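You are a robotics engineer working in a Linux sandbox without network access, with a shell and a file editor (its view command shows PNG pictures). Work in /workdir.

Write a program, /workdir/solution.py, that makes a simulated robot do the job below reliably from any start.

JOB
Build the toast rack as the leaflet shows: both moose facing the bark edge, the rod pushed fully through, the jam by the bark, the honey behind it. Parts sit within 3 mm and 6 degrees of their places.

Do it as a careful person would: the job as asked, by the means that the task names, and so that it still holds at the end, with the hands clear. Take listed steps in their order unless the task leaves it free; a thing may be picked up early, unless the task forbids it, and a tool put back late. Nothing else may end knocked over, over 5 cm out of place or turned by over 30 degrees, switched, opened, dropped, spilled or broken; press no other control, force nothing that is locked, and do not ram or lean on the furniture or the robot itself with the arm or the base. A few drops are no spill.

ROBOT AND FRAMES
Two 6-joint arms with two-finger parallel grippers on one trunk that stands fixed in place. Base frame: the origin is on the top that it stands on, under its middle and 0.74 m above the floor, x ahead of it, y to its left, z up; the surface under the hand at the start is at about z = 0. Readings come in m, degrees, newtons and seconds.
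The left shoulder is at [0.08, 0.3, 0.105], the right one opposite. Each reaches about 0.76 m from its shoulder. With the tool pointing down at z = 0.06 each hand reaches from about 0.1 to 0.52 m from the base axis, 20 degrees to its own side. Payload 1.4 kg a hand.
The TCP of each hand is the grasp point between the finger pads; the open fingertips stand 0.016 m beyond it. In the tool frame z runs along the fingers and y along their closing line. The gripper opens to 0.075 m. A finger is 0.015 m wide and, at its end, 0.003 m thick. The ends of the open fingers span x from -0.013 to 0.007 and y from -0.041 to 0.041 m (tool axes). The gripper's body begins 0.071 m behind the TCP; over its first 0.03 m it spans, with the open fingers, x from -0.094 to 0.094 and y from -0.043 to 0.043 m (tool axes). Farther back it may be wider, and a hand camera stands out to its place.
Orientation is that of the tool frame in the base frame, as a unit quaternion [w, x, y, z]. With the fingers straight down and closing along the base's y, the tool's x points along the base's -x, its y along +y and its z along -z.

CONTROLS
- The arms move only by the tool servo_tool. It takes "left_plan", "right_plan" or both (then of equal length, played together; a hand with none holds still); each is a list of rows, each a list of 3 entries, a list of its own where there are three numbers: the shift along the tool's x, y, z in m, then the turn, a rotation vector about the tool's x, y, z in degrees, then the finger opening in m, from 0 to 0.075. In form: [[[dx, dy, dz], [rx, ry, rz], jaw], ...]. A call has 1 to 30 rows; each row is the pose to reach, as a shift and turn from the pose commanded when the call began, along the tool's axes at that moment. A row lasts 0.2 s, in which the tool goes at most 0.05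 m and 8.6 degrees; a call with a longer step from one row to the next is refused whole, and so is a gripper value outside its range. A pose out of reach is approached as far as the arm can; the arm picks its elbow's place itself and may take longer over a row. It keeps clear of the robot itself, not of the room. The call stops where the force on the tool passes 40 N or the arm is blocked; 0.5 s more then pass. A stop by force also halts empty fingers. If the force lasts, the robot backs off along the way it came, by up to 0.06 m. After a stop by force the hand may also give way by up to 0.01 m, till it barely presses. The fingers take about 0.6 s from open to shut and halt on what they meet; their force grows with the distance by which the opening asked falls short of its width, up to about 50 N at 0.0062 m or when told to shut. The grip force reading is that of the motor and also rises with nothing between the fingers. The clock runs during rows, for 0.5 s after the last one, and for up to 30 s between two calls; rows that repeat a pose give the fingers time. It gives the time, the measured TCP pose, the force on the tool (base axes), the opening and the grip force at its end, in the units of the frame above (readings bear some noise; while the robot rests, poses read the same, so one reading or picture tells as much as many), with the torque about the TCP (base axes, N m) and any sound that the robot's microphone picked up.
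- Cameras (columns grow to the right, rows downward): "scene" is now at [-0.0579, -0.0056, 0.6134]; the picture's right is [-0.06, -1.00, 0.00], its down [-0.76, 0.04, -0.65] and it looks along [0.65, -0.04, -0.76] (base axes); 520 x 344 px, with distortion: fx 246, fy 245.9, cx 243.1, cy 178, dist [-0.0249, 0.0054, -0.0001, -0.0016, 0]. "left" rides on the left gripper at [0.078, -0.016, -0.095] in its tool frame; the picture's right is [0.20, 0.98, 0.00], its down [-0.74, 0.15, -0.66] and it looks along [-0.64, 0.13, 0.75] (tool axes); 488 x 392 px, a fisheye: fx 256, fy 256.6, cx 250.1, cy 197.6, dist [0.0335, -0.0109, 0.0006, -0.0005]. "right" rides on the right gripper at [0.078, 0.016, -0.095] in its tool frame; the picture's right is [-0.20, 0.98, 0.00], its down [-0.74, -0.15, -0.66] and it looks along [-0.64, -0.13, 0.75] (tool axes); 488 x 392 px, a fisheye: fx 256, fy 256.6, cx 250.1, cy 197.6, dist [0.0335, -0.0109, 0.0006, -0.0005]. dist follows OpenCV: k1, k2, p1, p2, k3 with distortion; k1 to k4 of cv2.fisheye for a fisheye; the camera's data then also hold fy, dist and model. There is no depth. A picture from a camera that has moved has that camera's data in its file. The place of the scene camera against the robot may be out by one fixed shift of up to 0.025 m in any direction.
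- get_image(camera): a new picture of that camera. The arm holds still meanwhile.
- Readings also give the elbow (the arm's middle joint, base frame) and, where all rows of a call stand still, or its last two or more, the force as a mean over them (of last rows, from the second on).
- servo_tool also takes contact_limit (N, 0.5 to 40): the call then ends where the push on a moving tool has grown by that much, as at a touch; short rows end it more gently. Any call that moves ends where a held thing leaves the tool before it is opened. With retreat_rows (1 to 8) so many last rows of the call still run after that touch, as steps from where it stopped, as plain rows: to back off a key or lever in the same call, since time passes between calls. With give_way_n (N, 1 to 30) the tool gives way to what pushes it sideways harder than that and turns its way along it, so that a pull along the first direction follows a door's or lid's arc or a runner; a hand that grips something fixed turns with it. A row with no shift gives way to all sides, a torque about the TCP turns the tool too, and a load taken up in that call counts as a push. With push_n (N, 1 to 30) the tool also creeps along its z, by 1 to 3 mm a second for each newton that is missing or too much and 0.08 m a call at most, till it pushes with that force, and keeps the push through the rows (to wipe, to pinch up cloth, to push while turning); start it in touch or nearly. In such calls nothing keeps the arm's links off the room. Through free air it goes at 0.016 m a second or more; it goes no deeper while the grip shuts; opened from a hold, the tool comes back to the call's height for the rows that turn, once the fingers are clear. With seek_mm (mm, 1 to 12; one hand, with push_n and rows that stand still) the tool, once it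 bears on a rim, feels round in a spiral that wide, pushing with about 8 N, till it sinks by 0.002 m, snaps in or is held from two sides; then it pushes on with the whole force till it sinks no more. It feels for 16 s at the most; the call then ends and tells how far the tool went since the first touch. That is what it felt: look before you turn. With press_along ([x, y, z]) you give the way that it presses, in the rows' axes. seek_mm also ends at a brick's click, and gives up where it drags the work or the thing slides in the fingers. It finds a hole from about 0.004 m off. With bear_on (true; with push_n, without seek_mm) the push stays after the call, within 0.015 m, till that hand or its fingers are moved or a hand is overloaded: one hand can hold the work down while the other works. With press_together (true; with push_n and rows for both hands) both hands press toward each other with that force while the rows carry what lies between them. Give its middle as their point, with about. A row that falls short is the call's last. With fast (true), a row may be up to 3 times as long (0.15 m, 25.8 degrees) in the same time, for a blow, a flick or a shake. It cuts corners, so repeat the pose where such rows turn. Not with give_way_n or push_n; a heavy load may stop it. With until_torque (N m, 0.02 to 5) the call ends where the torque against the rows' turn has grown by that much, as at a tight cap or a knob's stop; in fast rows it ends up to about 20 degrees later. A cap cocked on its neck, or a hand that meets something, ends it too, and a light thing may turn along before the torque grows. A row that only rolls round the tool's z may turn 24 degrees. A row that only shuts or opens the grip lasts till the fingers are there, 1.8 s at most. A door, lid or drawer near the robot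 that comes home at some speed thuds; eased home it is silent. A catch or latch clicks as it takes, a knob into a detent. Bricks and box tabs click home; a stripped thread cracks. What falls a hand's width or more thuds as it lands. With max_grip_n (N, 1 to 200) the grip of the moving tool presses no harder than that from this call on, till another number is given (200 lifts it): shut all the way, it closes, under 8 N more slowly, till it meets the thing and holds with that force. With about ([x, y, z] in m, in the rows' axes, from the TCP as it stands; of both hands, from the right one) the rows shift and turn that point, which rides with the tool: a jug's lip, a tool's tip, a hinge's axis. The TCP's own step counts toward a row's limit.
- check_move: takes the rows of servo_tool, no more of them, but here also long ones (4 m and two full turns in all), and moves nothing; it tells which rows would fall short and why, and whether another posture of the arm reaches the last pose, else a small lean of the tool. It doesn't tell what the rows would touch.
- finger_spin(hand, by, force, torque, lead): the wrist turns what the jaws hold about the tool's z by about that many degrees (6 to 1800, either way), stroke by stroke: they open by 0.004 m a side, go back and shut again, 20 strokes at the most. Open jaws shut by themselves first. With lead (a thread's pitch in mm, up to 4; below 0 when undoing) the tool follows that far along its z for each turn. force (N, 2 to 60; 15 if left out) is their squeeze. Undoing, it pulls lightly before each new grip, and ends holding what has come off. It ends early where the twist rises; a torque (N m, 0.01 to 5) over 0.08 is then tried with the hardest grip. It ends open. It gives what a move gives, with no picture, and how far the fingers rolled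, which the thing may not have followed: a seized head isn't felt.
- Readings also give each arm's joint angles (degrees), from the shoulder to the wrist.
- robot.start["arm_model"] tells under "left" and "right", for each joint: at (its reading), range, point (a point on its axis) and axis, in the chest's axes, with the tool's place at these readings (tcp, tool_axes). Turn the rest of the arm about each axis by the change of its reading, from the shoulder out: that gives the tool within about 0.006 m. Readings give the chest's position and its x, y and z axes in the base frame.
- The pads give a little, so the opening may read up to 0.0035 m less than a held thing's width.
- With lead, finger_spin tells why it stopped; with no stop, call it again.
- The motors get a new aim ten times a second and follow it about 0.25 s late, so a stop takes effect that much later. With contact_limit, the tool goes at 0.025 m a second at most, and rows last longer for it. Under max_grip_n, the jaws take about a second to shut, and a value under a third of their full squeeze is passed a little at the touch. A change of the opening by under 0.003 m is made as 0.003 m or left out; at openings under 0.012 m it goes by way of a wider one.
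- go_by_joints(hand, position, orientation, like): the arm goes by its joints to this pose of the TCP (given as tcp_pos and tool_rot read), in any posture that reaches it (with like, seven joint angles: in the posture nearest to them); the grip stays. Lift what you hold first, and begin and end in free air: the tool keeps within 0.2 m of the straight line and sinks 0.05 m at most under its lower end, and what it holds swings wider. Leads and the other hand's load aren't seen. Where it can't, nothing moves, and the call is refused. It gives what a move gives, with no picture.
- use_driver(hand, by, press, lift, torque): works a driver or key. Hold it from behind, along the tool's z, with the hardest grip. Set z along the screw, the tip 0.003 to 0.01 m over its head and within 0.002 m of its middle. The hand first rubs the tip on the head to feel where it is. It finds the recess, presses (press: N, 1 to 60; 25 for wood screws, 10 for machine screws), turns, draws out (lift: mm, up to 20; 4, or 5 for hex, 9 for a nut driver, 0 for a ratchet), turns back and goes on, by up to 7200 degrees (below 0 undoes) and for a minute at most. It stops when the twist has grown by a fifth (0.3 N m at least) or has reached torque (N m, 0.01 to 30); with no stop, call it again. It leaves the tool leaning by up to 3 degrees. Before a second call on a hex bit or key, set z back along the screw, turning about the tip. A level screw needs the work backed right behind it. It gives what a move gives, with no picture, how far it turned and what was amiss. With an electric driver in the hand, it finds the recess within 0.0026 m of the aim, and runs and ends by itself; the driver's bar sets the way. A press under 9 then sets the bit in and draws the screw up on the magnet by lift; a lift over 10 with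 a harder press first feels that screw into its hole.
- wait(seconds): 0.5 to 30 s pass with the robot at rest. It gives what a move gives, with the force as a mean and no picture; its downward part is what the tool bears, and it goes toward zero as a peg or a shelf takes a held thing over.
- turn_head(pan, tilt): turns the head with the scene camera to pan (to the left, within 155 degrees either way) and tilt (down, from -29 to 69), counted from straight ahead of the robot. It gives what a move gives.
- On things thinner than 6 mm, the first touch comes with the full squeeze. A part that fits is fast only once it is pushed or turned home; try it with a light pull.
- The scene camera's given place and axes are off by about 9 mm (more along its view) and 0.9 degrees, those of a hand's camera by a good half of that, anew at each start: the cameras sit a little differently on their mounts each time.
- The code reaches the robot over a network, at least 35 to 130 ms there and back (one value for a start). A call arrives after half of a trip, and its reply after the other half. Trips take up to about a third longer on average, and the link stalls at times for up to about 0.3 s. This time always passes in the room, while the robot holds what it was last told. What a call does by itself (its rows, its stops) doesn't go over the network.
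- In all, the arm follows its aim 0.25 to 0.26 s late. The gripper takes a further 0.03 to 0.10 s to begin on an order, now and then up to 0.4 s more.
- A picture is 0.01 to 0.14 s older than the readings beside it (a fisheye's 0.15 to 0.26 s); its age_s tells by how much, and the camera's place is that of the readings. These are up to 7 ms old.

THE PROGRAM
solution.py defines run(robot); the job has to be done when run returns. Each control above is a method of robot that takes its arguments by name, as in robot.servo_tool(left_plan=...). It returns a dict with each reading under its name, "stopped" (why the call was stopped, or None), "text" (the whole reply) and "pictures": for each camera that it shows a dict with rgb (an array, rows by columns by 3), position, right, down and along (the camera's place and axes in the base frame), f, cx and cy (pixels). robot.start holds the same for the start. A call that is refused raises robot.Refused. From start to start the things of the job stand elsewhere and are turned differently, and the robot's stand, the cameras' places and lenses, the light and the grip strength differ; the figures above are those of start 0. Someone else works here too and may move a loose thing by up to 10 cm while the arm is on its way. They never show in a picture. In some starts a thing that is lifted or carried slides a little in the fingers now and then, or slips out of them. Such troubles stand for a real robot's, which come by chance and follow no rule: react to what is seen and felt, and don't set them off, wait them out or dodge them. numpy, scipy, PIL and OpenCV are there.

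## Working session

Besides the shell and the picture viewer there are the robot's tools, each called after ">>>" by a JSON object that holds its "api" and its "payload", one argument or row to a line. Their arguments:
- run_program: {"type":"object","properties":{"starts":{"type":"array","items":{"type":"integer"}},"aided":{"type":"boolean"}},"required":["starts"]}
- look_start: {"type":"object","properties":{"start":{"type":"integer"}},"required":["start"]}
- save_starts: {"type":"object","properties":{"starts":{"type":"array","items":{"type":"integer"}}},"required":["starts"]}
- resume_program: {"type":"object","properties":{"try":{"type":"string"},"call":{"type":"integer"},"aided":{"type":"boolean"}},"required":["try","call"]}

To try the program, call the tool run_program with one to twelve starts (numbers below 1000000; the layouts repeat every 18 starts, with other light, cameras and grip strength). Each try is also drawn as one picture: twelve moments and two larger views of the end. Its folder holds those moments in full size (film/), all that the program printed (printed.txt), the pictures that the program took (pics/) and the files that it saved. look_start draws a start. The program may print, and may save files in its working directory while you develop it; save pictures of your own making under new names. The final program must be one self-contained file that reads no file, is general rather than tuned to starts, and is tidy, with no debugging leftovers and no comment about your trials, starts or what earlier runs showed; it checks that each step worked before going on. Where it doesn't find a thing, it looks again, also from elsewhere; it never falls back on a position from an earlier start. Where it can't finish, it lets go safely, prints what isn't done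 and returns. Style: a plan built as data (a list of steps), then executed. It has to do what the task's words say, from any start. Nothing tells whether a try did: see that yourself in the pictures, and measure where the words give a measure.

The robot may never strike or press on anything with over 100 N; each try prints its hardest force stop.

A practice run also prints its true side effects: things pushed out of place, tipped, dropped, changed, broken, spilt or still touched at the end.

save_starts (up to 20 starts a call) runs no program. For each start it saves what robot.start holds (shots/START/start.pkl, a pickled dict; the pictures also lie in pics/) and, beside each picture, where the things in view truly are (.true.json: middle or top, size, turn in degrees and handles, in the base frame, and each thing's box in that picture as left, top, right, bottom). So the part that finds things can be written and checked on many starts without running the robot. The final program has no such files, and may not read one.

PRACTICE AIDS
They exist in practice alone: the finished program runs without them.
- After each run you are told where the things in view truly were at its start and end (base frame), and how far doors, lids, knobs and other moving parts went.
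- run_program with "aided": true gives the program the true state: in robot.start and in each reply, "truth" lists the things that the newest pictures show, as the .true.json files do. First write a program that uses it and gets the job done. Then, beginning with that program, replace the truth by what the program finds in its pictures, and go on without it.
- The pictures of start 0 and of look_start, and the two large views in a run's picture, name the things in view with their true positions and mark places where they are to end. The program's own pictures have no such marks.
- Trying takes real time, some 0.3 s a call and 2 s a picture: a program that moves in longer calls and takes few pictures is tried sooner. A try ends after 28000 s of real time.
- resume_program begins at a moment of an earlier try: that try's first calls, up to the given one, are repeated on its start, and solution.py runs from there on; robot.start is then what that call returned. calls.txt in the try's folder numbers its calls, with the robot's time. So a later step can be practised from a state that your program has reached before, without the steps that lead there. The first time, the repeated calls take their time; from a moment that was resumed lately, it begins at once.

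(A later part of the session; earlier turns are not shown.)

```bash
cd /workdir; cat src/b_arm.py src/c_see.py
```

```text
# ---------------------------------------------------------------- arms and hands

# One finger, with y counted outward from its pad: elbow, knee, tip outside, tip inside, heel, far edge.
FINGER = np.array([(6.9, 24.5, -52.9), (6.9, 7.4, -12.0), (6.8, 2.6, 15.4), (5.7, 0.3, 16.1), (-7.9, -0.4, 11.5),
                   (-53.6, 2.6, -38.9)])
FINGER_ROOT = np.array([(7, 5.5, -66), (7, 25.5, -66), (-70, 5.5, -71), (-66, 25.5, -71)])
OPEN = 75.0


class Fingers:
    """The outline of a hand's fingers as its own camera sees them."""

    faces, tones = (), {DARK}

    def __init__(self, gap):
        self.gap = gap

    def outline(self, eye):
        parts = []
        for side in (1, -1):
            corners = (FINGER + (0, self.gap / 2, 0)) * (1, side, 1)
            for k, outward in enumerate([(0, side, 0), (0, side, 0), (0, 0, 1), (0, -side, 0), (0, -side, 0)]):
                if k < 3 or self.gap / 2 - eye[1] * side > 6:
                    points, directions = along(corners[k:k + 2], 3.0, closed=False)
                    keep = slice(1, -1) if len(points) > 2 else slice(None)
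                    parts += [(p, d, outward, DARK) for p, d in zip(points[keep], directions[keep])]
        return Outline(*map(np.array, zip(*parts)))


def hand_parts(gap):
    """The corners of the convex pieces of a hand that its camera sees."""
    tip = np.r_[FINGER[1:5], [(-30, 1, -12), (-26, 7.4, -12)]]
    wedge = np.r_[FINGER[[0, 1, 5]], tip[-2:], [(7, 1, -12), (-50, 24.5, -53)], FINGER_ROOT]
    fingers = [(piece + (0, gap / 2, 0)) * (1, side, 1) for piece in (tip, wedge) for side in (1, -1)]
    body = np.array([(x, y, z) for x in (10, -94) for y in (-48, 48) for z in (-66, -101)])
    return fingers + [body]


class Arm:
    """Kinematics of one arm; joint angles are degrees and may be stacks."""

    def __init__(self, start, hand):
        model = start["arm_model"][hand]
        moving = [k for k, axis in enumerate(model["axis"]) if any(axis)]
        at = np.array(model["at"])[moving]
        self.low, self.high = np.array(model["range"])[moving].T
        points = (np.array(model["point"] + [model["tcp"]])[moving + [-1]] + start["chest position"]) * 1000
        axes = np.array(model["axis"])[moving]
        self.base = points[0] * (1, 1, 0)
        plane = apply(turn("z", -at[0] * axes[0, 2]), points - self.base)
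        self.shoulder = plane[1] * (1, 0, 1)
        upper, fore = np.diff(plane[1:4], axis=0)
        self.upper, self.fore = norm(upper), norm(fore)
        self.crook = np.degrees(np.arctan2(fore[0], fore[2])) - at[1] - at[2]
        wrist = points[4] + axes[4] * ((points[5] - points[4]) @ axes[4])
        self.drop = norm(wrist - points[3])
        self.tool = np.array(model["tool_axes"]) @ (points[6] - wrist) * (1, 0, 1)

    def links(self, q):
        """The frames at the six joints, and the tool."""
        q = np.moveaxis(np.asarray(q, float), -1, 0)
        steps = [shift(*self.base) @ turn("z", -q[0]), shift(*self.shoulder) @ turn("y", q[1]),
                 shift(z=self.upper) @ turn("y", q[2] + self.crook),
                 shift(z=self.fore) @ turn("y", q[3] - self.crook - 180),
                 shift(z=-self.drop) @ turn("x", q[4] - 90), turn("z", q[5]), DOWN @ shift(*self.tool)]
        frames = steps[:1]
        for step in steps[1:]:
            frames.append(frames[-1] @ step)
        return frames

    def pose(self, q):
        return self.links(q)[-1]

    def jacobian(self, q):
        """Twist of the tool, in base axes, for each degree of each joint."""
        axes = [(0, 0, -1), (0, 1, 0), (0, 1, 0), (0, 1, 0), (1, 0, 0), (0, 0, 1)]
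        return np.radians([adjoint(link)[:, 3:] @ axis for link, axis in zip(self.links(q), axes)]).T

    def joints(self, pose):
        """Joint angles for a tool pose; not a number where it is beyond reach."""
        wrist = pose[..., :3, 3] - pose[..., :3, :3] @ self.tool - self.base
        swing = np.degrees(np.arctan2(wrist[..., 1], wrist[..., 0]))
        r = turn("z", -swing) @ pose @ DOWN
        pitch = np.arctan2(r[..., 0, 2], r[..., 2, 2])
        lean = np.degrees(np.arcsin(np.clip(-r[..., 1, 2], -1, 1)))
        roll = np.degrees(np.arctan2(r[..., 1, 0], r[..., 1, 1]))
        out = np.hypot(wrist[..., 0], wrist[..., 1]) + self.drop * np.sin(pitch) - self.shoulder[0]
        up = wrist[..., 2] + self.drop * np.cos(pitch) - self.shoulder[2]
        with np.errstate(invalid="ignore"):
            bend = np.arccos((out ** 2 + up ** 2 - self.upper ** 2 - self.fore ** 2) / (2 * self.upper * self.fore))
        lift = np.degrees(np.arctan2(out, up) - np.arctan2(self.fore * np.sin(bend), self.upper + self.fore * np.cos(bend)))
        elbow = np.degrees(bend) - self.crook
        return np.stack([-swing, lift, elbow, np.degrees(pitch) + 180 - lift - elbow, lean + 90, roll], -1)

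    def leeway(self, q):
        """Degrees that are left to the nearest joint stop or to the stretched arm."""
        room = np.minimum(q - self.low, self.high - q).min(-1)
        return np.nan_to_num(np.minimum(room, q[..., 2] + self.crook - 15), nan=-99)

    def error_terms(self, q):
        """Shapes that the difference between true and read joint angles takes: zero, gearing and sag."""
        links = self.links(q)
        weight = apply(links[5], [(0, 0, -40)])[..., 0, :]
        sag = [np.cross(weight - link[..., :3, 3], (0, 0, -1))[..., None, :] @ link[..., :3, axis, None]
               for link, axis in zip(links, (2, 1, 1, 1, 0, 2))]
        sag = np.stack(sag, -1)[..., 0, 0, :] / (1, 300, 250, 100, 100, 1)
        return np.stack([np.ones_like(sag), (q - np.array([0, 15, 100, 55, 90, 0])) / 60, sag - (0, 1, 1, 0, 0, 0)], -2)


# ---------------------------------------------------------------- pictures

def camera_pose(data):
    axes = Rotation.from_matrix(np.array([data["right"], data["down"], data["along"]]).T)
    return frame(axes.as_matrix(), np.array(data["position"]) * 1000)


def sample(image, pixels):
    """Bilinear values of an image at any array of pixels."""
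    flat = pixels.reshape(-1, 2).astype(np.float32)
    grid = np.concatenate([flat, np.zeros((-len(flat) % 512, 2), np.float32)]).reshape(-1, 512, 2)
    values = cv2.remap(image, grid, None, cv2.INTER_LINEAR, borderMode=cv2.BORDER_REPLICATE)
    return values.reshape((-1,) + image.shape[2:])[:len(flat)].reshape(pixels.shape[:-1] + image.shape[2:])


class Picture:
    """One picture of a hand's fisheye camera, with the joint angles and opening it was taken at."""

    def __init__(self, data, hand, joints, gap):
        self.hand, self.joints, self.gap = hand, joints, gap
        self.focal, self.centre = np.array([data["f"], data["fy"]]), np.array([data["cx"], data["cy"]])
        self.bending = np.r_[data["dist"][::-1], 1]
        self.rgb = cv2.GaussianBlur(data["rgb"].astype(np.float32), (0, 0), 0.6)
        r, g, b = np.moveaxis(np.log(self.rgb + 6), -1, 0)
        light = 0.4 * r + 0.45 * g + 0.15 * b
        self.tones = {PALE: light / 0.5, DARK: -light / 0.7, GREEN: (g - r) / 0.4, BROWN: (1.5 * (r - g) - g) / 0.6,
                      RED: (r - g) / 0.5, YELLOW: (g - b - 1.5 * np.abs(r - g - 0.15)) / 0.3}
        rows, columns = np.indices(light.shape)
        self.lens = (np.hypot(columns - self.centre[0], rows - self.centre[1]) < self.focal[0] * 1.03).astype(np.uint8)
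        self.lens[:4] = self.lens[-4:] = self.lens[:, :4] = self.lens[:, -4:] = 0
        self.clear = self.lens

    def project(self, points):
        radius = np.hypot(points[..., 0], points[..., 1]) + 1e-9
        angle = np.arctan2(radius, points[..., 2])
        scale = angle * np.polyval(self.bending, np.minimum(angle, 1.4) ** 2) / radius
        return points[..., :2] * scale[..., None] * self.focal + self.centre

    def rays(self, pixels):
        plane = (pixels - self.centre) / self.focal
        radius = norm(plane, axis=-1, keepdims=True)
        angle = radius
        for _ in range(4):
            angle = radius / np.polyval(self.bending, angle ** 2)
        return np.concatenate([unit(plane) * np.sin(angle), np.cos(angle)], -1)

    def mask_hand(self, tool):
        """Marks what the hand hides; tool is its pose in the camera's frame."""
        hidden = np.zeros_like(self.lens)
        for corners in hand_parts(self.gap):
            points = apply(tool, corners)
            flat = (points[:, :2] / np.maximum(points[:, 2:], 5)).astype(np.float32)
            rim = along(points[cv2.convexHull(flat, returnPoints=False)[:, 0]], 2.0)[0]
            cv2.fillPoly(hidden, [np.round(self.project(rim)).astype(np.int32)], 1)
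        self.clear = self.lens * (1 - cv2.dilate(hidden, np.ones((7, 7), np.uint8)))

    @staticmethod
    def within(mask, pixels):
        u, v = np.moveaxis(np.round(pixels).astype(int), -1, 0)
        return mask[np.clip(v, 0, mask.shape[0] - 1), np.clip(u, 0, mask.shape[1] - 1)] > 0

    def tone(self, tones, pixels, blur=0.0):
        """Tone maps at the pixels; the last axis but one runs with tones."""
        values = np.zeros(pixels.shape[:-1], np.float32)
        for tone in set(tones):
            image = cv2.GaussianBlur(self.tones[tone], (0, 0), blur) if blur else self.tones[tone]
            values[..., tones == tone] = sample(image, pixels[..., tones == tone, :])
        return values

    def trace(self, outline, pose):
        """Pixels of an outline and its outward normals there; pose is the thing's in the camera's frame."""
        pixels, ahead, beside = (self.project(apply(pose, outline.points + step))
                                 for step in (0, outline.directions * 0.1, outline.outward * 0.1))
        normals = unit(ahead - pixels)[:, ::-1] * (-1, 1)
        return pixels, normals * np.sign(((beside - pixels) * normals).sum(1))[:, None]

    def outline(self, shape, pose):
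        """The evenly spaced part of a shape's outline that neither the hand nor the shape itself hides."""
        outline = shape.outline(inv(pose)[:3, 3])
        pixels, normals = self.trace(outline, pose)
        keep = self.within(self.lens if isinstance(shape, Fingers) else self.clear, pixels)
        if keep.any() and not isinstance(shape, (Fingers, Block)):
            cover = np.zeros(np.multiply(self.lens.shape, 2), np.uint8)
            corners = np.round(self.project(apply(pose, shape.corners)) * 16).astype(np.int32)
            for face in shape.faces:
                cv2.fillPoly(cover, [corners[face]], 1, shift=3)
            for depth, covered in ((-1.2, True), (1.2, False), (2.5, False)):
                keep &= self.within(cover, (pixels + normals * depth) * 2) == covered
        cells = np.c_[np.round(pixels / 3), np.round(normals)][keep]
        return subset(outline, np.flatnonzero(keep)[np.unique(cells, axis=0, return_index=True)[1]])

    def edges(self, pixels, normals, tones, reach):
        """For each pixel: how far out along its normal the edge lies, and whether there is one."""
        steps = np.arange(-reach - 2, reach + 2.1, 0.5)
        lines = pixels + normals * steps[:, None, None] + normals[:, ::-1] * (-1, 1) * np.array([-1, 0, 1])[:, None, None, None]
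        colour, tone = sample(self.rgb, lines).mean(0), self.tone(tones, lines).mean(0)
        slope = norm(colour[5:-1] - colour[1:-5], axis=-1)
        before, here, after = slope[:-2], slope[1:-1], slope[2:]
        drop, steps = tone[1:-7] - tone[7:-1], steps[4:-4]
        merit = (here >= before) * (here > after) * (drop > 0.25) * np.sqrt(here) * np.minimum(drop, 1)
        best = np.argmax(merit * np.exp(-(steps[:, None] / reach) ** 2), 0), np.arange(len(pixels))
        refined = 0.25 * (before - after)[best] / np.minimum((before - 2 * here + after)[best], -1e-6)
        return steps[best[0]] + np.clip(refined, -0.25, 0.25), merit[best] > 0

    def sensitivity(self, outline, pose, normals):
        """Pixels that each outline point moves along its normal for a twist of the thing."""
        steps = spread(0.01, 0.005)
        moved = self.project(apply(pose @ from_twist(np.diag(steps)), outline.points))
        return (((moved - self.project(apply(pose, outline.points))) * normals).sum(-1) / steps[:, None]).T


Fit = namedtuple("Fit", "twist information count share")


def fit_outline(picture, shape, pose, cov, visible, guess=None):
    """Fits a shape whose pose in the camera's frame is known within cov, a covariance of its twist."""
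    rng = np.random.default_rng(0)
    twist, scatter, prior = np.zeros(6), cov * 2, inv(cov)
    if guess is not None:
        twist, scatter = to_twist(inv(pose) @ guess), inv(prior / 2 + np.diag(spread(4, 3) ** -2))
    for _ in range(7):
        now = pose @ from_twist(twist)
        outline = visible(picture.outline(shape, now), twist)
        if len(outline.points) < 12:
            return Fit(twist, None, 0, 0.0)
        pixels, normals = picture.trace(outline, now)
        slopes = picture.sensitivity(outline, now, normals)
        doubt = np.sqrt(np.einsum("ni,ij,nj->n", slopes, scatter, slopes).mean())
        if doubt < 1.2:
            break
        few = rng.permutation(len(pixels))[:120]
        trials = twist + rng.normal(size=(900, 6)) @ np.linalg.cholesky(scatter).T
        moved = picture.project(apply(pose @ from_twist(trials), outline.points[few]))
        width = np.clip(doubt * 0.35, 1.5, 5)
        inner, outer = picture.tone(outline.tones[few], np.array([moved - normals[few] * width, moved + normals[few] * width]), width * 0.4)
        scores = np.clip(inner - outer, -0.5, 1).mean(1) - 0.004 * np.einsum("ni,ij,nj->n", trials, prior, trials)
        best = np.argsort(-scores)[:25]
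        twist = trials[best[:6]].mean(0)
        scatter = np.cov(trials[best].T) + scatter * 0.05
    for reach in (3.5, 2.5, 2.0, 2.0):
        now = pose @ from_twist(twist)
        pixels, normals = picture.trace(outline, now)
        slopes = picture.sensitivity(outline, now, normals)
        offsets, found = picture.edges(pixels, normals, outline.tones, reach)
        step = np.zeros(6)
        for _ in range(4):
            misses = offsets - slopes @ step
            weights = found / (1 + (misses / (reach * 0.25)) ** 2) / (0.35 ** 2 * (1 + found.sum() / 25))
            information = slopes.T @ (slopes * weights[:, None])
            step = np.linalg.solve(information + prior, slopes.T @ (weights * offsets) - prior @ twist)
        twist = twist + step
    good = found & (np.abs(misses) < 0.9)
    return Fit(twist, information, int(good.sum()), good.mean())
```

```bash
cd /workdir; cat src/d_belief.py src/e_find.py
```

```text
# ---------------------------------------------------------------- what is believed

class Thing:
    """A frame that rides on a parent, with the rows of its twist in the filter."""

    def __init__(self, parent, local, shape, rows):
        self.parent, self.local, self.shape, self.rows = parent, local, shape, rows


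class Belief:
    """Kalman filter over the places of all things and the errors of both arms."""

    ERROR = np.array([[1.5, 1.5, 1.5, 2.0, 2.0, 2.5], [0.3, 0.3, 0.3, 0.5, 0.5, 0.5], [0.01, 0.6, 0.6, 0.6, 0.6, 0.01],
                      [0.15, 0.15, 0.15, 0.2, 0.2, 0.3]])

    def __init__(self, arms):
        self.arms, self.things, self.cov = arms, {}, np.zeros((0, 0))
        self.errors = {hand: np.zeros_like(self.ERROR) for hand in arms}
        self.rows = {hand: self.grow(self.ERROR.ravel()) for hand in arms}
        self.joints = {}

    def grow(self, sigma):
        size = len(self.cov)
        self.cov = np.pad(self.cov, (0, len(sigma)))
        self.cov[size:, size:] = np.diag(sigma ** 2)
        return slice(size, len(self.cov))

    def put(self, name, parent, local, sigma, shape=None):
        """Enters a thing, or forgets where it was and enters it anew."""
        if name not in self.things:
            self.things[name] = Thing(parent, local, shape, self.grow(sigma))
        thing = self.things[name]
        thing.parent, thing.local = parent, local
        self.cov[thing.rows], self.cov[:, thing.rows] = 0, 0
        self.loosen(name, sigma)

    def forget(self, name):
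        for child in [child for child, thing in self.things.items() if thing.parent == name]:
            self.forget(child)
        self.things.pop(name, None)

    def loosen(self, name, sigma):
        rows = self.things[name].rows
        self.cov[rows, rows] += np.diag(sigma ** 2)

    def hand_over(self, name, parent):
        """Lets a thing ride on another parent from where it is."""
        (pose, old), (above, new), thing = self.locate(name), self.locate(parent), self.things[name]
        change = np.eye(len(self.cov))
        change[thing.rows] = adjoint(inv(pose)) @ (old - new)
        self.cov = change @ self.cov @ change.T
        thing.parent, thing.local = parent, inv(above) @ pose

    def note_joints(self, hand, joints):
        """Takes new joint readings; the play that was seen in the joints fades as they move."""
        travel = np.abs(joints - self.joints.get(hand, joints))
        kept = np.exp(-travel.mean() / 30 - travel / 40 - 0.08 * np.minimum(travel / 0.3, 1))
        rows = np.arange(len(self.cov))[self.rows[hand]][-6:]
        self.errors[hand][-1] *= kept
        self.cov[rows] *= kept[:, None]
        self.cov[:, rows] *= kept
        self.cov[rows, rows] += (1 - kept ** 2) * self.ERROR[-1] ** 2
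        self.joints[hand] = joints

    def joint_error(self, hand, joints):
        return (self.arms[hand].error_terms(joints) * self.errors[hand][:-1]).sum(-2) + self.errors[hand][-1]

    def true_joints(self, hand):
        return self.joints[hand] + self.joint_error(hand, self.joints[hand])

    def locate(self, name):
        """The pose of a frame, and its twist in base axes for each row of the filter."""
        if name is None:
            return np.eye(4), np.zeros((6, len(self.cov)))
        if name in self.arms:
            arm, joints = self.arms[name], self.true_joints(name)
            terms = np.r_[arm.error_terms(self.joints[name]), np.ones((1, 6))]
            slopes = np.zeros((6, len(self.cov)))
            slopes[:, self.rows[name]] = (arm.jacobian(joints)[:, None] * terms).reshape(6, -1)
            return arm.pose(joints), slopes
        thing = self.things[name]
        pose, slopes = self.locate(thing.parent)
        pose = pose @ thing.local
        slopes[:, thing.rows] += adjoint(pose)
        return pose, slopes

    def pose(self, name):
        if name in self.things:
            return self.pose(self.things[name].parent) @ self.things[name].local
        return self.arms[name].pose(self.true_joints(name)) if name else np.eye(4)

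    def relative(self, name, other):
        """The pose of a frame in another, and its twist in its own axes for each row of the filter."""
        (pose, slopes), (base, base_slopes) = self.locate(name), self.locate(other)
        return inv(base) @ pose, adjoint(inv(pose)) @ (slopes - base_slopes)

    def correct(self, slopes, cov, twist, information):
        """Takes in a fit: the twist found under the prior cov, and the information that it adds."""
        gain = self.cov @ slopes.T
        change = gain @ np.linalg.solve(cov, twist)
        self.cov = self.cov - gain @ np.linalg.solve(np.eye(6) + information @ cov, information) @ gain.T
        self.cov = (self.cov + self.cov.T) / 2
        for hand, rows in self.rows.items():
            self.errors[hand] += change[rows].reshape(self.ERROR.shape)
        for thing in self.things.values():
            thing.local = thing.local @ from_twist(change[thing.rows])

    def solids(self, but=()):
        """Names, shapes and inverse poses of the things that take up room."""
        return [(name, thing.shape, inv(self.pose(name))) for name, thing in self.things.items()
                if isinstance(thing.shape, Solid) and name not in but]

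    def camera(self, picture):
        """Goes back to the moment of a picture and gives the pose of its camera."""
        self.note_joints(picture.hand, picture.joints)
        picture.mask_hand(inv(self.things[picture.hand + " camera"].local))
        return self.pose(picture.hand + " camera")

    def unhidden(self, name, eye):
        """A filter for a thing's outline: drops what lies behind other things or before things of its own tone."""
        pose, others = self.pose(name), self.solids(but=[name])
        tones = self.things[name].shape.tones - {PALE}

        def visible(outline, twist):
            points = apply(pose @ from_twist(twist), outline.points)
            rays, lengths = unit(points - eye), norm(points - eye, axis=1)
            keep = np.ones(len(points), bool)
            for _, shape, back in others:
                start, ways = apply(back, [eye])[0], rays @ back[:3, :3].T
                nearest = ways @ (shape.middle - start)
                near = np.flatnonzero(keep & (norm(start + ways * nearest[:, None] - shape.middle, axis=1) < shape.radius + 3))
                depths = nearest[near, None] + np.arange(-shape.radius, shape.radius, 4.0)
                counted = (depths > 0) & ((depths < lengths[near, None] + 1) | bool(shape.tones & tones))
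                margin = 0.0 if PALE in shape.tones else 2.0
                keep[near] = ~(counted & (shape.distance(start + ways[near, None] * depths[..., None]) < margin)).any(1)
            return subset(outline, keep)
        return visible

    def observe(self, picture, name, least=0.5, guess=None):
        """Fits a thing, or the hand's own fingers, and believes the fit if so large a share of the outline is there."""
        camera = self.camera(picture)
        pose, slopes = self.relative(name, picture.hand + " camera")
        cov = slopes @ self.cov @ slopes.T + np.diag(spread(0.1, 0.05) ** 2)
        if name in self.arms:
            fit = fit_outline(picture, Fingers(picture.gap), pose, cov, lambda outline, _: outline)
        else:
            fit = fit_outline(picture, self.things[name].shape, pose, cov, self.unhidden(name, camera[:3, 3]),
                              None if guess is None else inv(camera) @ guess)
        if fit.count < 15 or fit.share < least or fit.twist @ np.linalg.solve(cov, fit.twist) > 50:
            return False
        self.correct(slopes, cov, fit.twist, fit.information)
        return True


# ---------------------------------------------------------------- searching

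GRID = 3.0
STRONG = {RED: 1.8, YELLOW: 2.3, GREEN: 0.5}


def sweep(belief, pictures, parts, attitudes, centre, extent):
    """Tries a group of shapes in each attitude all over a patch of the table; gives the best pose of each, best first."""
    margin = max(norm(apply(local, shape.corners), axis=1).max() for shape, local in parts) + 2 * GRID
    rim, half = int(margin / GRID), (np.broadcast_to(extent, 2) / GRID).astype(int)
    xs, ys = (centre[k] + GRID * np.arange(-half[k] - rim, half[k] + rim + 1) for k in (0, 1))
    floor = np.stack(np.meshgrid(xs, ys, [0.0], indexing="ij"), -1)[:, :, 0]
    scores = np.zeros((len(attitudes), *(2 * half + 1)), np.float32)
    rng = np.random.default_rng(0)
    for picture in pictures:
        camera = belief.camera(picture)
        back, eye = inv(camera), camera[:3, 3] - (*centre[:2], 0)
        ground, layers = apply(back, floor).astype(np.float32), {}
        maps = {tone: np.where(picture.clear, cv2.GaussianBlur(picture.tones[tone], (0, 0), 0.8), np.nan)
                for shape, _ in parts for tone in shape.tones}

        def window(tone, cell):
            if (tone, cell[2]) not in layers:
                layers[tone, cell[2]] = sample(maps[tone], picture.project(ground + np.float32(back[:3, 2] * cell[2] * GRID)))
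            return layers[tone, cell[2]][rim + cell[0]:, rim + cell[1]:][:scores.shape[1], :scores.shape[2]]

        for score, attitude in zip(scores, attitudes):
            for shape, local in parts:
                pose = attitude @ local
                outline = shape.outline(apply(inv(pose), [eye])[0])
                outline = subset(outline, rng.permutation(len(outline.points))[:max(35, 120 // len(parts))])
                inner, outer = (np.round(apply(pose, outline.points + outline.outward * depth) / GRID).astype(int)
                                for depth in (-GRID, GRID))
                for tone, a, b in zip(outline.tones, inner, outer):
                    score += np.fmin(np.fmax(window(tone, a) - window(tone, b), 0), 1) / len(inner) / len(parts)
    found = []
    for score, attitude in zip(scores, attitudes):
        i, j = np.unravel_index(score.argmax(), score.shape)
        found.append((score[i, j], shift(xs[rim + i], ys[rim + j]) @ attitude))
    return sorted(found, key=lambda entry: -entry[0])


def coloured_spots(belief, pictures, tone, level):
    """Places on the table where a strong colour shows, the largest first."""
    spots = []
    for picture in pictures:
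        camera = belief.camera(picture)
        strong = (picture.tones[tone] > level) & (picture.clear > 0) & ((picture.tones[GREEN] < 0) | (tone == GREEN))
        strong = cv2.morphologyEx(strong.astype(np.uint8), cv2.MORPH_OPEN, np.ones((3, 3), np.uint8))
        _, _, stats, middles = cv2.connectedComponentsWithStats(strong)
        for area, middle in zip(stats[1:, cv2.CC_STAT_AREA], middles[1:]):
            ray = camera[:3, :3] @ picture.rays(middle)
            length = (25 - camera[2, 3]) / min(ray[2], -0.01)
            if 0 < length < 650:
                spots.append((area * (length / picture.focal[0]) ** 2, camera[:3, 3] + ray * length))
    places = []
    for area, place in sorted(spots, key=lambda spot: -spot[0]):
        if area > 40 and all(norm(place - other) > 35 for other in places):
            places.append(place)
    return places
```

```bash
cd /workdir; cat src/f_move.py src/g_look.py src/z_dev.py src/x1.py 2>/dev/null || cat x1.py
```

```text
# ---------------------------------------------------------------- moving

def hand_balls(hand, gap):
    """Centres and radii of balls that stand for a hand; the fingers are points on their surface."""
    elbow, knee, tip, pad, heel, far = FINGER
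    lines = [[FINGER_ROOT[1], elbow, knee, tip, (-9, 2.6, 15), (-26, 7.4, -12), (-50, 24.5, -53), FINGER_ROOT[3]],
             [FINGER_ROOT[0], (7, 1, -12), pad, heel, far, FINGER_ROOT[2]],
             [(-1, 2.6, 15), (-4, 7.4, -12), (-12, 24.5, -53)], [(-15, 7.4, -12), (-31, 24.5, -53)]]
    finger = np.concatenate([along(line, 7.0, closed=False)[0] for line in lines] + [[tip, pad, heel]]) + (0, gap / 2, 0)
    balls = [(*point * (1, side, 1), 0) for point in finger for side in (1, -1)]
    balls += [(x, y, -85, 19) for x in (-7, -31, -55, -79) for y in (-36, -12, 12, 36)]
    balls += [(-44, 0, z, 32) for z in (-120, -145, -170)]
    side = 1 if hand == "right" else -1
    balls += [(96, 19 * side, -116, 25)] + [(x, 0.15 * (x + 44) * side, -127, 9) for x in (0, 20, 40, 60)]
    return np.array(balls)


def arm_balls(arm, joints):
    """Balls for the forearm and wrist, and balls for the upper arm and its foot."""
    links = arm.links(joints)
    foot, shoulder, elbow, wrist, knuckle = (link[..., :3, 3] for link in links[:5])

    def chain(a, b, count, radius):
        centres = np.moveaxis(np.linspace(a, b, count), 0, -2)
        return np.concatenate([centres, np.full(centres.shape[:-1] + (1,), radius)], -1)
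    return (np.concatenate([chain(elbow, wrist, 8, 38), chain(wrist, knuckle, 3, 42)], -2),
            np.concatenate([chain(foot, shoulder, 4, 48), chain(shoulder, elbow, 8, 38)], -2))


def gap_between(balls, others):
    lengths = norm(balls[..., :, None, :3] - others[..., None, :, :3], axis=-1)
    return (lengths - balls[..., :, None, 3] - others[..., None, :, 3]).min((-1, -2))


class Motion:
    """Moves the hands to true poses, around what is believed to stand on the table."""

    HEAD_POST = np.array([(-20 - z / 15, 0, z, 45) for z in range(0, 600, 40)])

    def __init__(self, robot):
        self.robot = robot
        self.arms = {hand: Arm(robot.start, hand) for hand in HANDS}
        self.belief = Belief(self.arms)
        self.asked = {hand: OPEN for hand in HANDS}
        self.held = {hand: None for hand in HANDS}
        self.parked = {hand: False for hand in HANDS}
        self.gap, self.mount = {}, {}
        self.floor, self.fence = 170.0, np.inf
        self.rng = np.random.default_rng(0)
        self.read(robot.start)
        for hand in HANDS:
            self.mount[hand] = inv(self.arms[hand].pose(self.belief.joints[hand])) @ camera_pose(robot.start["pictures"][hand])
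            self.belief.put(hand + " camera", hand, self.mount[hand], spread((3.5, 3.5, 6), 0.4))

    def read(self, reply):
        self.reply, self.joints = reply, {}
        for hand in HANDS:
            pose = frame(Rotation.from_quat(np.roll(reply[hand + "_tool_rot"], -1)).as_matrix(),
                         np.array(reply[hand + "_tcp_pos"]) * 1000)
            self.joints[hand], self.gap[hand] = self.arms[hand].joints(pose), reply[hand + "_finger_gap"] * 1000
        self.present()

    def present(self):
        """Brings the belief back to the newest readings."""
        for hand in HANDS:
            self.belief.note_joints(hand, self.joints[hand])

    def picture(self, hand):
        data = self.robot.get_image(camera=hand)["pictures"][hand]
        self.joints[hand] = self.arms[hand].joints(camera_pose(data) @ inv(self.mount[hand]))
        self.present()
        return Picture(data, hand, self.joints[hand], self.gap[hand])

    def leeway(self, hand, joints):
        """Degrees that the motors have left at true joint angles."""
        return self.arms[hand].leeway(joints - self.belief.joint_error(hand, joints))

    def clearance(self, hand, joints, gap=None, load=None, but=()):
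        """Least distance of arm, hand and load, a (shape, pose in the hand), from all else at each of the joint angles."""
        arm, held = self.arms[hand], self.held[hand]
        if load is None and held:
            load = self.belief.things[held].shape, self.belief.things[held].local
        local = hand_balls(hand, self.gap[hand] if gap is None else gap)
        if load:
            local = np.r_[local, np.insert(apply(load[1], load[0].cloud), 3, 0, 1)]
        centres = apply(arm.pose(joints), local[:, :3])
        tool = np.concatenate([centres, np.broadcast_to(local[:, 3:], centres.shape[:-1] + (1,))], -1)
        fore, upper = arm_balls(arm, joints)
        balls = np.concatenate([tool, fore], -2)
        room = np.minimum(balls[..., 2] - self.floor, (self.fence + balls[..., 2] * 0.6 - balls[..., 0]) * 0.85) - balls[..., 3]
        for _, shape, back in self.belief.solids(but=[held, *but]):
            points = apply(back, balls[..., :3])
            near = (np.abs(points - shape.middle) - np.ptp(shape.corners, axis=0) / 2).max(-1) < balls[..., 3] + 30
            room[near] = np.minimum(room[near], shape.distance(points[near]) - balls[near, 3])
        other = HANDS[1 - HANDS.index(hand)]
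        theirs = hand_balls(other, self.gap[other])
        theirs[:, :3] = apply(self.belief.pose(other), theirs[:, :3])
        coarse = lambda group: group[..., (group[..., 3].reshape(-1, group.shape[-2])[0] > 0) | (np.arange(group.shape[-2]) % 9 == 0), :]
        fixed = np.concatenate([coarse(theirs), *arm_balls(self.arms[other], self.belief.true_joints(other)), self.HEAD_POST])
        return np.minimum.reduce([room.min(-1), gap_between(coarse(balls), fixed) - 10, gap_between(coarse(tool), upper) + 5,
                                  np.full(len(room), 30.0)])

    def travelled(self, hand, joints):
        """Millimetres that the hand sweeps from each of the joint angles to the next."""
        return norm(np.diff(apply(self.arms[hand].pose(joints), [(0, 0, 60), (100, 0, -120), (-90, 0, -90)]), axis=0), axis=-1).max(-1)

    def route(self, hand, goal):
        """Joint angles from here to the goal that keep clear of everything, or None."""
        arm, ends = self.arms[hand], np.array([self.belief.true_joints(hand), goal])
        places, rooms = arm.pose(ends)[:, :3, 3], self.clearance(hand, ends)

        def clear(joints):
            away = norm(arm.pose(joints)[:, None, :3, 3] - places, axis=-1)
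            return self.clearance(hand, joints) >= np.minimum((rooms + 0.25 * away).min(1), 16) - 1.5

        def leg(a, b):
            return np.linspace(a, b, int(self.travelled(hand, np.linspace(a, b, 5)).sum() / 9) + 2)

        if clear(leg(*ends)).all():
            return leg(*ends)
        for width in (1.0, 1.5, 2.0):
            nodes = [ends[0] + (ends[1] - ends[0]) * self.rng.random((150, 1))
                     + width * self.rng.normal((0, -10, -3, -12, 0, 0), (8, 9, 10, 14, 12, 15), (150, 6))]
            for pose in arm.pose(ends):
                sideways = self.rng.normal(0, 45, (50, 3)) + (0, 0, 45)
                sideways -= np.outer(sideways @ pose[:3, 1], pose[:3, 1])
                nodes.append(arm.joints(frame(origin=sideways) @ pose @ turn("y", self.rng.normal(0, 10 * width, 50))))
            nodes = np.concatenate(nodes)
            nodes = nodes[self.leeway(hand, nodes) > 2]
            nodes = np.r_[ends, nodes[clear(nodes)]]
            costs = norm((nodes[:, None] - nodes) * (1.5, 1.5, 1.2, 0.8, 0.6, 0.4), axis=-1) ** 1.3 + 25
            legs = {}
            while len(legs) < 120:
                _, before = dijkstra(costs, indices=1, return_predecessors=True)
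                order = [0]
                while order[-1] > 1 or len(order) == 1:
                    order.append(before[order[-1]])
                if order[-1] < 0:
                    break
                for pair in zip(order, order[1:]):
                    if pair not in legs:
                        legs[pair] = leg(*nodes[list(pair)])
                        if not clear(legs[pair]).all():
                            costs[pair] = costs[pair[::-1]] = np.inf
                            break
                else:
                    return np.concatenate([ends[:1]] + [legs[pair][1:] for pair in zip(order, order[1:])])
        return None

    def follow(self, hand, joints, **options):
        """Plays true joint angles, one to a row; tells whether all of them were played."""
        arm, self.parked[hand] = self.arms[hand], False
        read = joints - self.belief.joint_error(hand, joints - self.belief.joint_error(hand, joints))
        poses, last = arm.pose(read), arm.pose(self.joints[hand])
        for first in range(0, len(poses), 30):
            twists = to_twist(inv(last) @ poses[first:first + 30])
            rows = [[list(twist[:3] / 1000), list(np.degrees(twist[3:])), self.asked[hand] / 1000] for twist in twists]
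            self.read(self.robot.servo_tool(**{hand + "_plan": rows}, **options))
            last = poses[first:first + 30][-1]
            if self.reply["stopped"] or any("out of reach" in key for key in self.reply):
                return False
        return True

    def paced(self, hand, joints, speeds):
        """Spreads rows along a path for the given speeds in millimetres a second, easing in and out."""
        lengths = self.travelled(hand, joints)
        turns = np.degrees(norm(to_twist(inv(self.arms[hand].pose(joints[:-1])) @ self.arms[hand].pose(joints[1:]))[:, 3:], axis=1))
        clock = np.r_[0, np.cumsum(np.maximum(lengths / (0.2 * speeds), turns / 7) + 1e-6)]
        count = int(clock[-1]) + 1
        ticks = np.r_[0.4, np.arange(1, count), count - 0.3, count] * clock[-1] / count
        return np.stack([np.interp(ticks, clock, column) for column in joints.T], -1)

    def slide(self, hand, *goals, speed=60.0, **options):
        """Goes straight from pose to pose."""
        arm, poses = self.arms[hand], [self.belief.pose(hand)]
        for goal in goals:
            start, twist = poses[-1], to_twist(inv(poses[-1]) @ goal)
            poses += list(start @ from_twist(np.linspace(0, 1, int(norm(twist / spread(8, 4))) + 2)[1:, None] * twist))
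        joints = arm.joints(np.array(poses))
        if np.isnan(joints).any():
            raise Trouble(f"the {hand} arm cannot reach that far")
        return self.follow(hand, self.paced(hand, joints, speed), **options)

    def travel(self, hand, goal):
        """Goes to a pose by a clear route, slowly where things are near."""
        target = self.arms[hand].joints(goal)
        for _ in range(3):
            joints = self.route(hand, target) if self.leeway(hand, target) > 0 else None
            if joints is None:
                break
            speeds = np.clip(self.clearance(hand, joints[1:]) * 7, 50, 150 if self.held[hand] else 210)
            if self.follow(hand, self.paced(hand, joints, speeds)):
                return
        raise Trouble(f"the {hand} hand found no clear way")

    def set_gap(self, hand, gap, **options):
        self.asked[hand] = gap
        self.read(self.robot.servo_tool(**{hand + "_plan": [[[0, 0, 0], [0, 0, 0], gap / 1000]] * 2}, **options))


# ---------------------------------------------------------------- looking

class Surveyor(Motion):
    """Chooses viewpoints, and finds the things of the job."""

    def __init__(self, robot):
        super().__init__(robot)
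        self.album = []

    def snap(self, hand, *names, least=0.5):
        """Takes a picture from where the hand is; gives those of the named things that fit in it."""
        self.album.append(self.picture(hand))
        return [name for name in names if self.belief.observe(self.album[-1], name, least)]

    def view(self, hand, target, distance=(220, 330), slant=(10, 50), heading=(-180, 180), unlike=()):
        """Takes the camera to where it sees a point in the free part of its picture, unlike the given pictures."""
        arm, count = self.arms[hand], 5000
        other = HANDS[1 - HANDS.index(hand)]
        if not self.parked[other]:
            self.stand_by(other)
        mount = self.belief.things[hand + " camera"].local
        draw = lambda limits: self.rng.uniform(*limits, count)
        headings, lengths = draw(heading), draw(distance)
        sights = shift(*target) @ turn("z", headings) @ turn("y", -draw(slant)) @ turn("z", draw((-40, 40))) @ DOWN
        cameras = sights @ shift(z=-lengths) @ turn("z", 90) @ turn("x", -draw((12, 28))) @ turn("y", draw((-15, 15)))
        tools = cameras @ inv(mount)
        joints = arm.joints(tools)
        usable = (arm.leeway(joints) > 7) & (np.minimum(tools[:, 2, 3], cameras[:, 2, 3] - 20) > self.floor + 37)
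        costs = lengths / 100 + norm(joints - self.belief.true_joints(hand), axis=1) / 150
        for picture in unlike:
            if picture.hand == hand:
                apart = norm(cameras[:, :3, 3] - (arm.pose(picture.joints) @ mount)[:3, 3], axis=1)
                costs += 3 * np.exp(-apart / 70) + 3 * np.exp(-norm(joints - picture.joints, axis=1) / 35)
        order = [k for k in np.argsort(costs) if usable[k]][:320]
        for group in (np.array(order[k:k + 40]) for k in range(0, len(order), 40)):
            for k in group[self.clearance(hand, joints[group]) > 20][:2]:
                try:
                    self.travel(hand, arm.pose(joints[k]))
                except Trouble:
                    continue
                self.rest()
                return True
        return False

    def rest(self):
        self.read(self.robot.wait(seconds=0.5))

    def rise(self, hand):
        """Lifts a hand straight up above all that may stand on the table."""
        pose = self.belief.pose(hand)
        swing = turn("z", -self.joints[hand][0])
        for lean in (20, 25, 30, 35, 40):
            goal = frame((swing @ turn("y", -lean) @ inv(swing) @ pose)[:3, :3], (*pose[:2, 3], 215))
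            if self.leeway(hand, self.arms[hand].joints(goal)) > 6:
                break
        self.slide(hand, goal, speed=150)

    def stand_by(self, hand):
        """Takes a hand to its own side, high above the parts."""
        side = 1 if hand == "left" else -1
        self.travel(hand, shift(*self.arms[hand].base) @ turn("z", 18 * side) @ shift(230, 0, 235) @ turn("y", -25) @ DOWN)
        self.parked[hand] = True

    def calibrate_camera(self, hand):
        """Learns how the camera sits on the hand from the fingers, seen against the wall."""
        fits = 0
        for lean, gap in ((55, OPEN), (55, 30), (40, OPEN), (65, 50), (25, OPEN)):
            self.asked[hand] = gap
            self.travel(hand, shift(*self.arms[hand].base) @ shift(300, 0, 290) @ turn("y", -lean - 15) @ DOWN)
            self.rest()
            fits += len(self.snap(hand, hand, least=0.7))
            if fits == 2:
                self.asked[hand] = OPEN
                return
        raise Trouble(f"the {hand} camera does not see its fingers")

    def find_block(self, hand):
        """Finds the block with one hand, and learns that arm's errors from several views of it."""
        belief, side, first = self.belief, 1 if hand == "left" else -1, len(self.album)
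        for attempt, y in enumerate((100, 0, 200, -120, 50, 150)):
            known = "block" in belief.things
            centre = belief.pose("block")[:3, 3] if known else np.array([310, y * side, BLOCK_HEIGHT])
            if not self.view(hand, centre, distance=(260, 400), slant=(10, 55), unlike=self.album[first:]):
                continue
            self.snap(hand)
            picture = self.album[-1]
            yaws = np.arange(-45, 46, 3) if attempt < 4 else np.arange(-180, 180, 3)
            if known:
                yaws = yaw_of(belief.pose("block")) + np.arange(-12, 13, 3)
            attitudes = [shift(z=BLOCK_HEIGHT + rise) @ turn("z", yaw) for yaw in yaws for rise in (-18, -9, 0, 9, 18)]
            for _, guess in sweep(belief, [picture], [(BLOCK, np.eye(4))], attitudes, centre, 75 if known else (130, 210))[:5]:
                if not known:
                    belief.put("block", None, shift(z=BLOCK_HEIGHT - guess[2, 3]) @ guess, spread((60, 60, 0.3), (0.1, 0.1, 20)), BLOCK)
                if belief.observe(picture, "block", 0.7, guess):
                    for _ in range(4):
                        if self.view(hand, belief.pose("block")[:3, 3], distance=(200, 400), slant=(5, 55), unlike=self.album[first:]):
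                            self.snap(hand, "block", least=0.65)
                    return
            if not known:
                belief.forget("block")
        raise Trouble(f"the {hand} camera did not find the block")

    def find_board(self, name, side):
        """Finds a parts board, which usually lies to the given side of the block, by what stands on it."""
        belief, packing = self.belief, PACKING[name]
        for offset in (280, 330, 220, -280):
            centre = belief.pose("block")[:3, 3] + (30, offset * side, 10)
            hand, first = self.nearest_hand(centre), len(self.album)
            for _ in range(3):
                if self.view(hand, centre, distance=(250, 360), slant=(35, 62), heading=(-45, 45), unlike=self.album[first:]):
                    self.snap(hand, "block", least=0.65)
            pictures = self.album[first:]
            attitudes = [turn("z", yaw) for yaw in np.arange(-30, 31, 2.5)]
            for _, guess in sweep(belief, pictures, list(packing.values()), attitudes, centre - (40, 0, 0), (90, 120))[:2]:
                belief.put(name, None, guess, spread((5, 5, 0.3), (0.1, 0.1, 2.5)), BOARD)
                for part, (shape, local) in packing.items():
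                    belief.put(part, name, local, spread((0.4, 0.4, 0.3), (0.7, 0.2, 0.6)) if part != "rod" else spread(2, 1), shape)
                seen = {part for picture in pictures for part in packing if belief.observe(picture, part)}
                if len(seen) >= len(packing) - 1:
                    return
                belief.forget(name)
        raise Trouble(f"the {name} was not found")

    def fit_jar(self, name, pictures, near, extent=45):
        """Fits a jar that stands, leans or lies near a place."""
        belief, shape = self.belief, JARS[name]
        attitudes = [shift(z=z) for z in (24.5, 34.5)]
        attitudes += [shift(z=30) @ turn("z", yaw) @ turn("x", 18) for yaw in range(0, 360, 45)]
        attitudes += [shift(z=z) @ turn("z", yaw) @ turn("x", 90) for yaw in range(0, 180, 15) for z in (21.5, 31.5)]
        for _, guess in sweep(belief, pictures, [(shape, np.eye(4))], attitudes, near, extent)[:3]:
            belief.put(name, None, guess, spread(3, (7, 7, 0.1)), shape)
            if sum(belief.observe(picture, name, 0.45) for picture in pictures) >= 2:
                return True
        belief.forget(name)
        return False

    def find_jar(self, name, first=0):
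        """Looks for a jar by its colour, in the pictures from the first on and then all over the table."""
        tone, = JARS[name].tones
        tried = []
        for place in [None] + [(x, y, 0) for y in (350, 550, 150, -50, -250) for x in (230, 430)]:
            if place:
                first = len(self.album)
                if self.view(self.nearest_hand(place), place, distance=(250, 420), slant=(10, 55)):
                    self.snap(self.nearest_hand(place))
            for spot in coloured_spots(self.belief, self.album[first:], tone, STRONG[tone])[:4]:
                taken = [shape.distance(apply(back, [spot]))[0] for _, shape, back in self.belief.solids(but=[name]) if tone in shape.tones]
                if min(taken, default=99) < 25 or any(norm(spot - other) < 30 for other in tried) or not 80 < spot[0] < 560:
                    continue
                tried.append(spot)
                if self.fit_jar(name, self.close_views(self.nearest_hand(spot), spot, 3), spot):
                    return
        raise Trouble(f"the {name} was not found")

    def close_views(self, hand, target, count, distance=(170, 380), slant=(10, 55), **limits):
        """Pictures of a place from several sides, each tied to the block and the panels that it shows."""
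        first = len(self.album)
        for _ in range(count):
            if self.view(hand, target, distance, slant, unlike=self.album[first:], **limits):
                self.snap(hand, *self.landmarks(), least=0.75)
        return self.album[first:]

    def landmarks(self):
        return [name for name, thing in self.belief.things.items()
                if isinstance(thing.shape, Prism) and thing.shape is not BOARD and thing.parent not in HANDS]

    def nearest_hand(self, point):
        return min(HANDS, key=lambda hand: norm(self.arms[hand].base - point))


def yaw_of(pose):
    return np.degrees(np.arctan2(pose[1, 0], pose[0, 0]))


# ================================================================ DEV ONLY
import pickle as _pk, time as _time, traceback as _tb, zlib as _z
np.set_printoptions(precision=1, suppress=True, linewidth=200)
_LOG = []; _EV = []; _JOB = []; _T0 = _time.process_time()
class _Rec:
    def __init__(s, robot): s._r = robot; s.start = robot.start; s.Refused = robot.Refused; s.truth = {}; _LOG.append(('start', {}, robot.start)); s.n = 0
    def __getattr__(s, name):
        def call(**k):
            r = getattr(s._r, name)(**k); _LOG.append((name, k, r)); s.n = len(_LOG) - 1
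            if r.get('stopped') or any('out of reach' in a for a in r): note('STOP', r.get('stopped'), [a for a in r if 'reach' in a])
            return r
        return call
def note(*a): 
    t = ' '.join(str(np.round(x, 2)) if isinstance(x, float) else str(x) for x in a); _EV.append(dict(kind='note', n=len(_LOG) - 1, text=t))
def say(*a): note(*a); print(len(_LOG) - 1, *a)
_pi = Picture.__init__
def _pinit(s, *a): _pi(s, *a); s.n = len(_LOG) - 1
Picture.__init__ = _pinit
_fo = fit_outline; _last = {}
def fit_outline(picture, shape, pose, cov, visible, guess=None):
    f = _fo(picture, shape, pose, cov, visible, guess); now = pose @ from_twist(f.twist)
    o = visible(picture.outline(shape, now), f.twist); d = dict(fit=tuple(f), pose=now, maha=f.twist @ np.linalg.solve(cov, f.twist), sd=np.sqrt(np.diag(cov)))
    if len(o.points):
        px, n = picture.trace(o, now); off, found = picture.edges(px, n, o.tones, 2.0); d.update(px=px, off=off, found=found, px0=picture.trace(o, pose)[0])
    _last.clear(); _last.update(d); return f
_ob = Belief.observe
def _observe(s, picture, name, *a, **k):
    ok = _ob(s, picture, name, *a, **k); _EV.append(dict(_last, kind='fit', n=len(_LOG) - 1, pic=picture.n, hand=picture.hand, name=name, ok=ok, joints=picture.joints, gap=picture.gap,
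        poses={t: s.pose(t) for t in list(s.things) + list(HANDS)})); return ok
Belief.observe = _observe
def _save():
    job = _JOB[0] if _JOB else None
    state = dict(errors=job.belief.errors, poses={t: job.belief.pose(t) for t in job.belief.things}, mounts={h: to_twist(inv(job.mount[h]) @ job.belief.things[h + ' camera'].local) for h in HANDS}) if job else {}
    _pk.dump(dict(log=_LOG, ev=_EV, state=state), open('log.pkl', 'wb')); print('cpu', round(_time.process_time() - _T0), 'calls', len(_LOG))
_mi = Motion.__init__
def _minit(s, robot): _JOB.append(s); _mi(s, robot)
Motion.__init__ = _minit
_run = globals().get('run')
def run(robot):
    try: (globals().get('experiment') or _run)(_Rec(robot))
    except Exception: print(_tb.format_exc()[-1500:])
    finally: _save()
def experiment(robot):
    j=Surveyor(robot)
    for h in HANDS: j.rise(h)
    for h in HANDS: j.calibrate_camera(h)
    for h in HANDS: j.find_block(h)
    j.find_board('moose board',1); j.find_board('fir board',-1)
    j.floor=65; j.fence=j.belief.pose('moose board')[0,3]+150
    for n in JARS: j.find_jar(n); p=j.belief.pose(n); say(n,p[:3,3],p[:3,2]*100)
    j.floor=0
    for n in ['first moose','tall fir','jam','honey','first small fir','second medium fir','rod']:
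        p=apply(j.belief.pose(n),[j.belief.things[n].shape.middle])[0]; note('close',n)
        kw=dict(slant=(40,80),heading=(-40,40)) if n not in ('jam','honey','rod') else dict(slant=(10,70))
        for pic in j.close_views(j.nearest_hand(p),p,4,distance=(130,260),**kw):
            for m in ('jam','honey','rod'): j.belief.observe(pic,m,.4)
```

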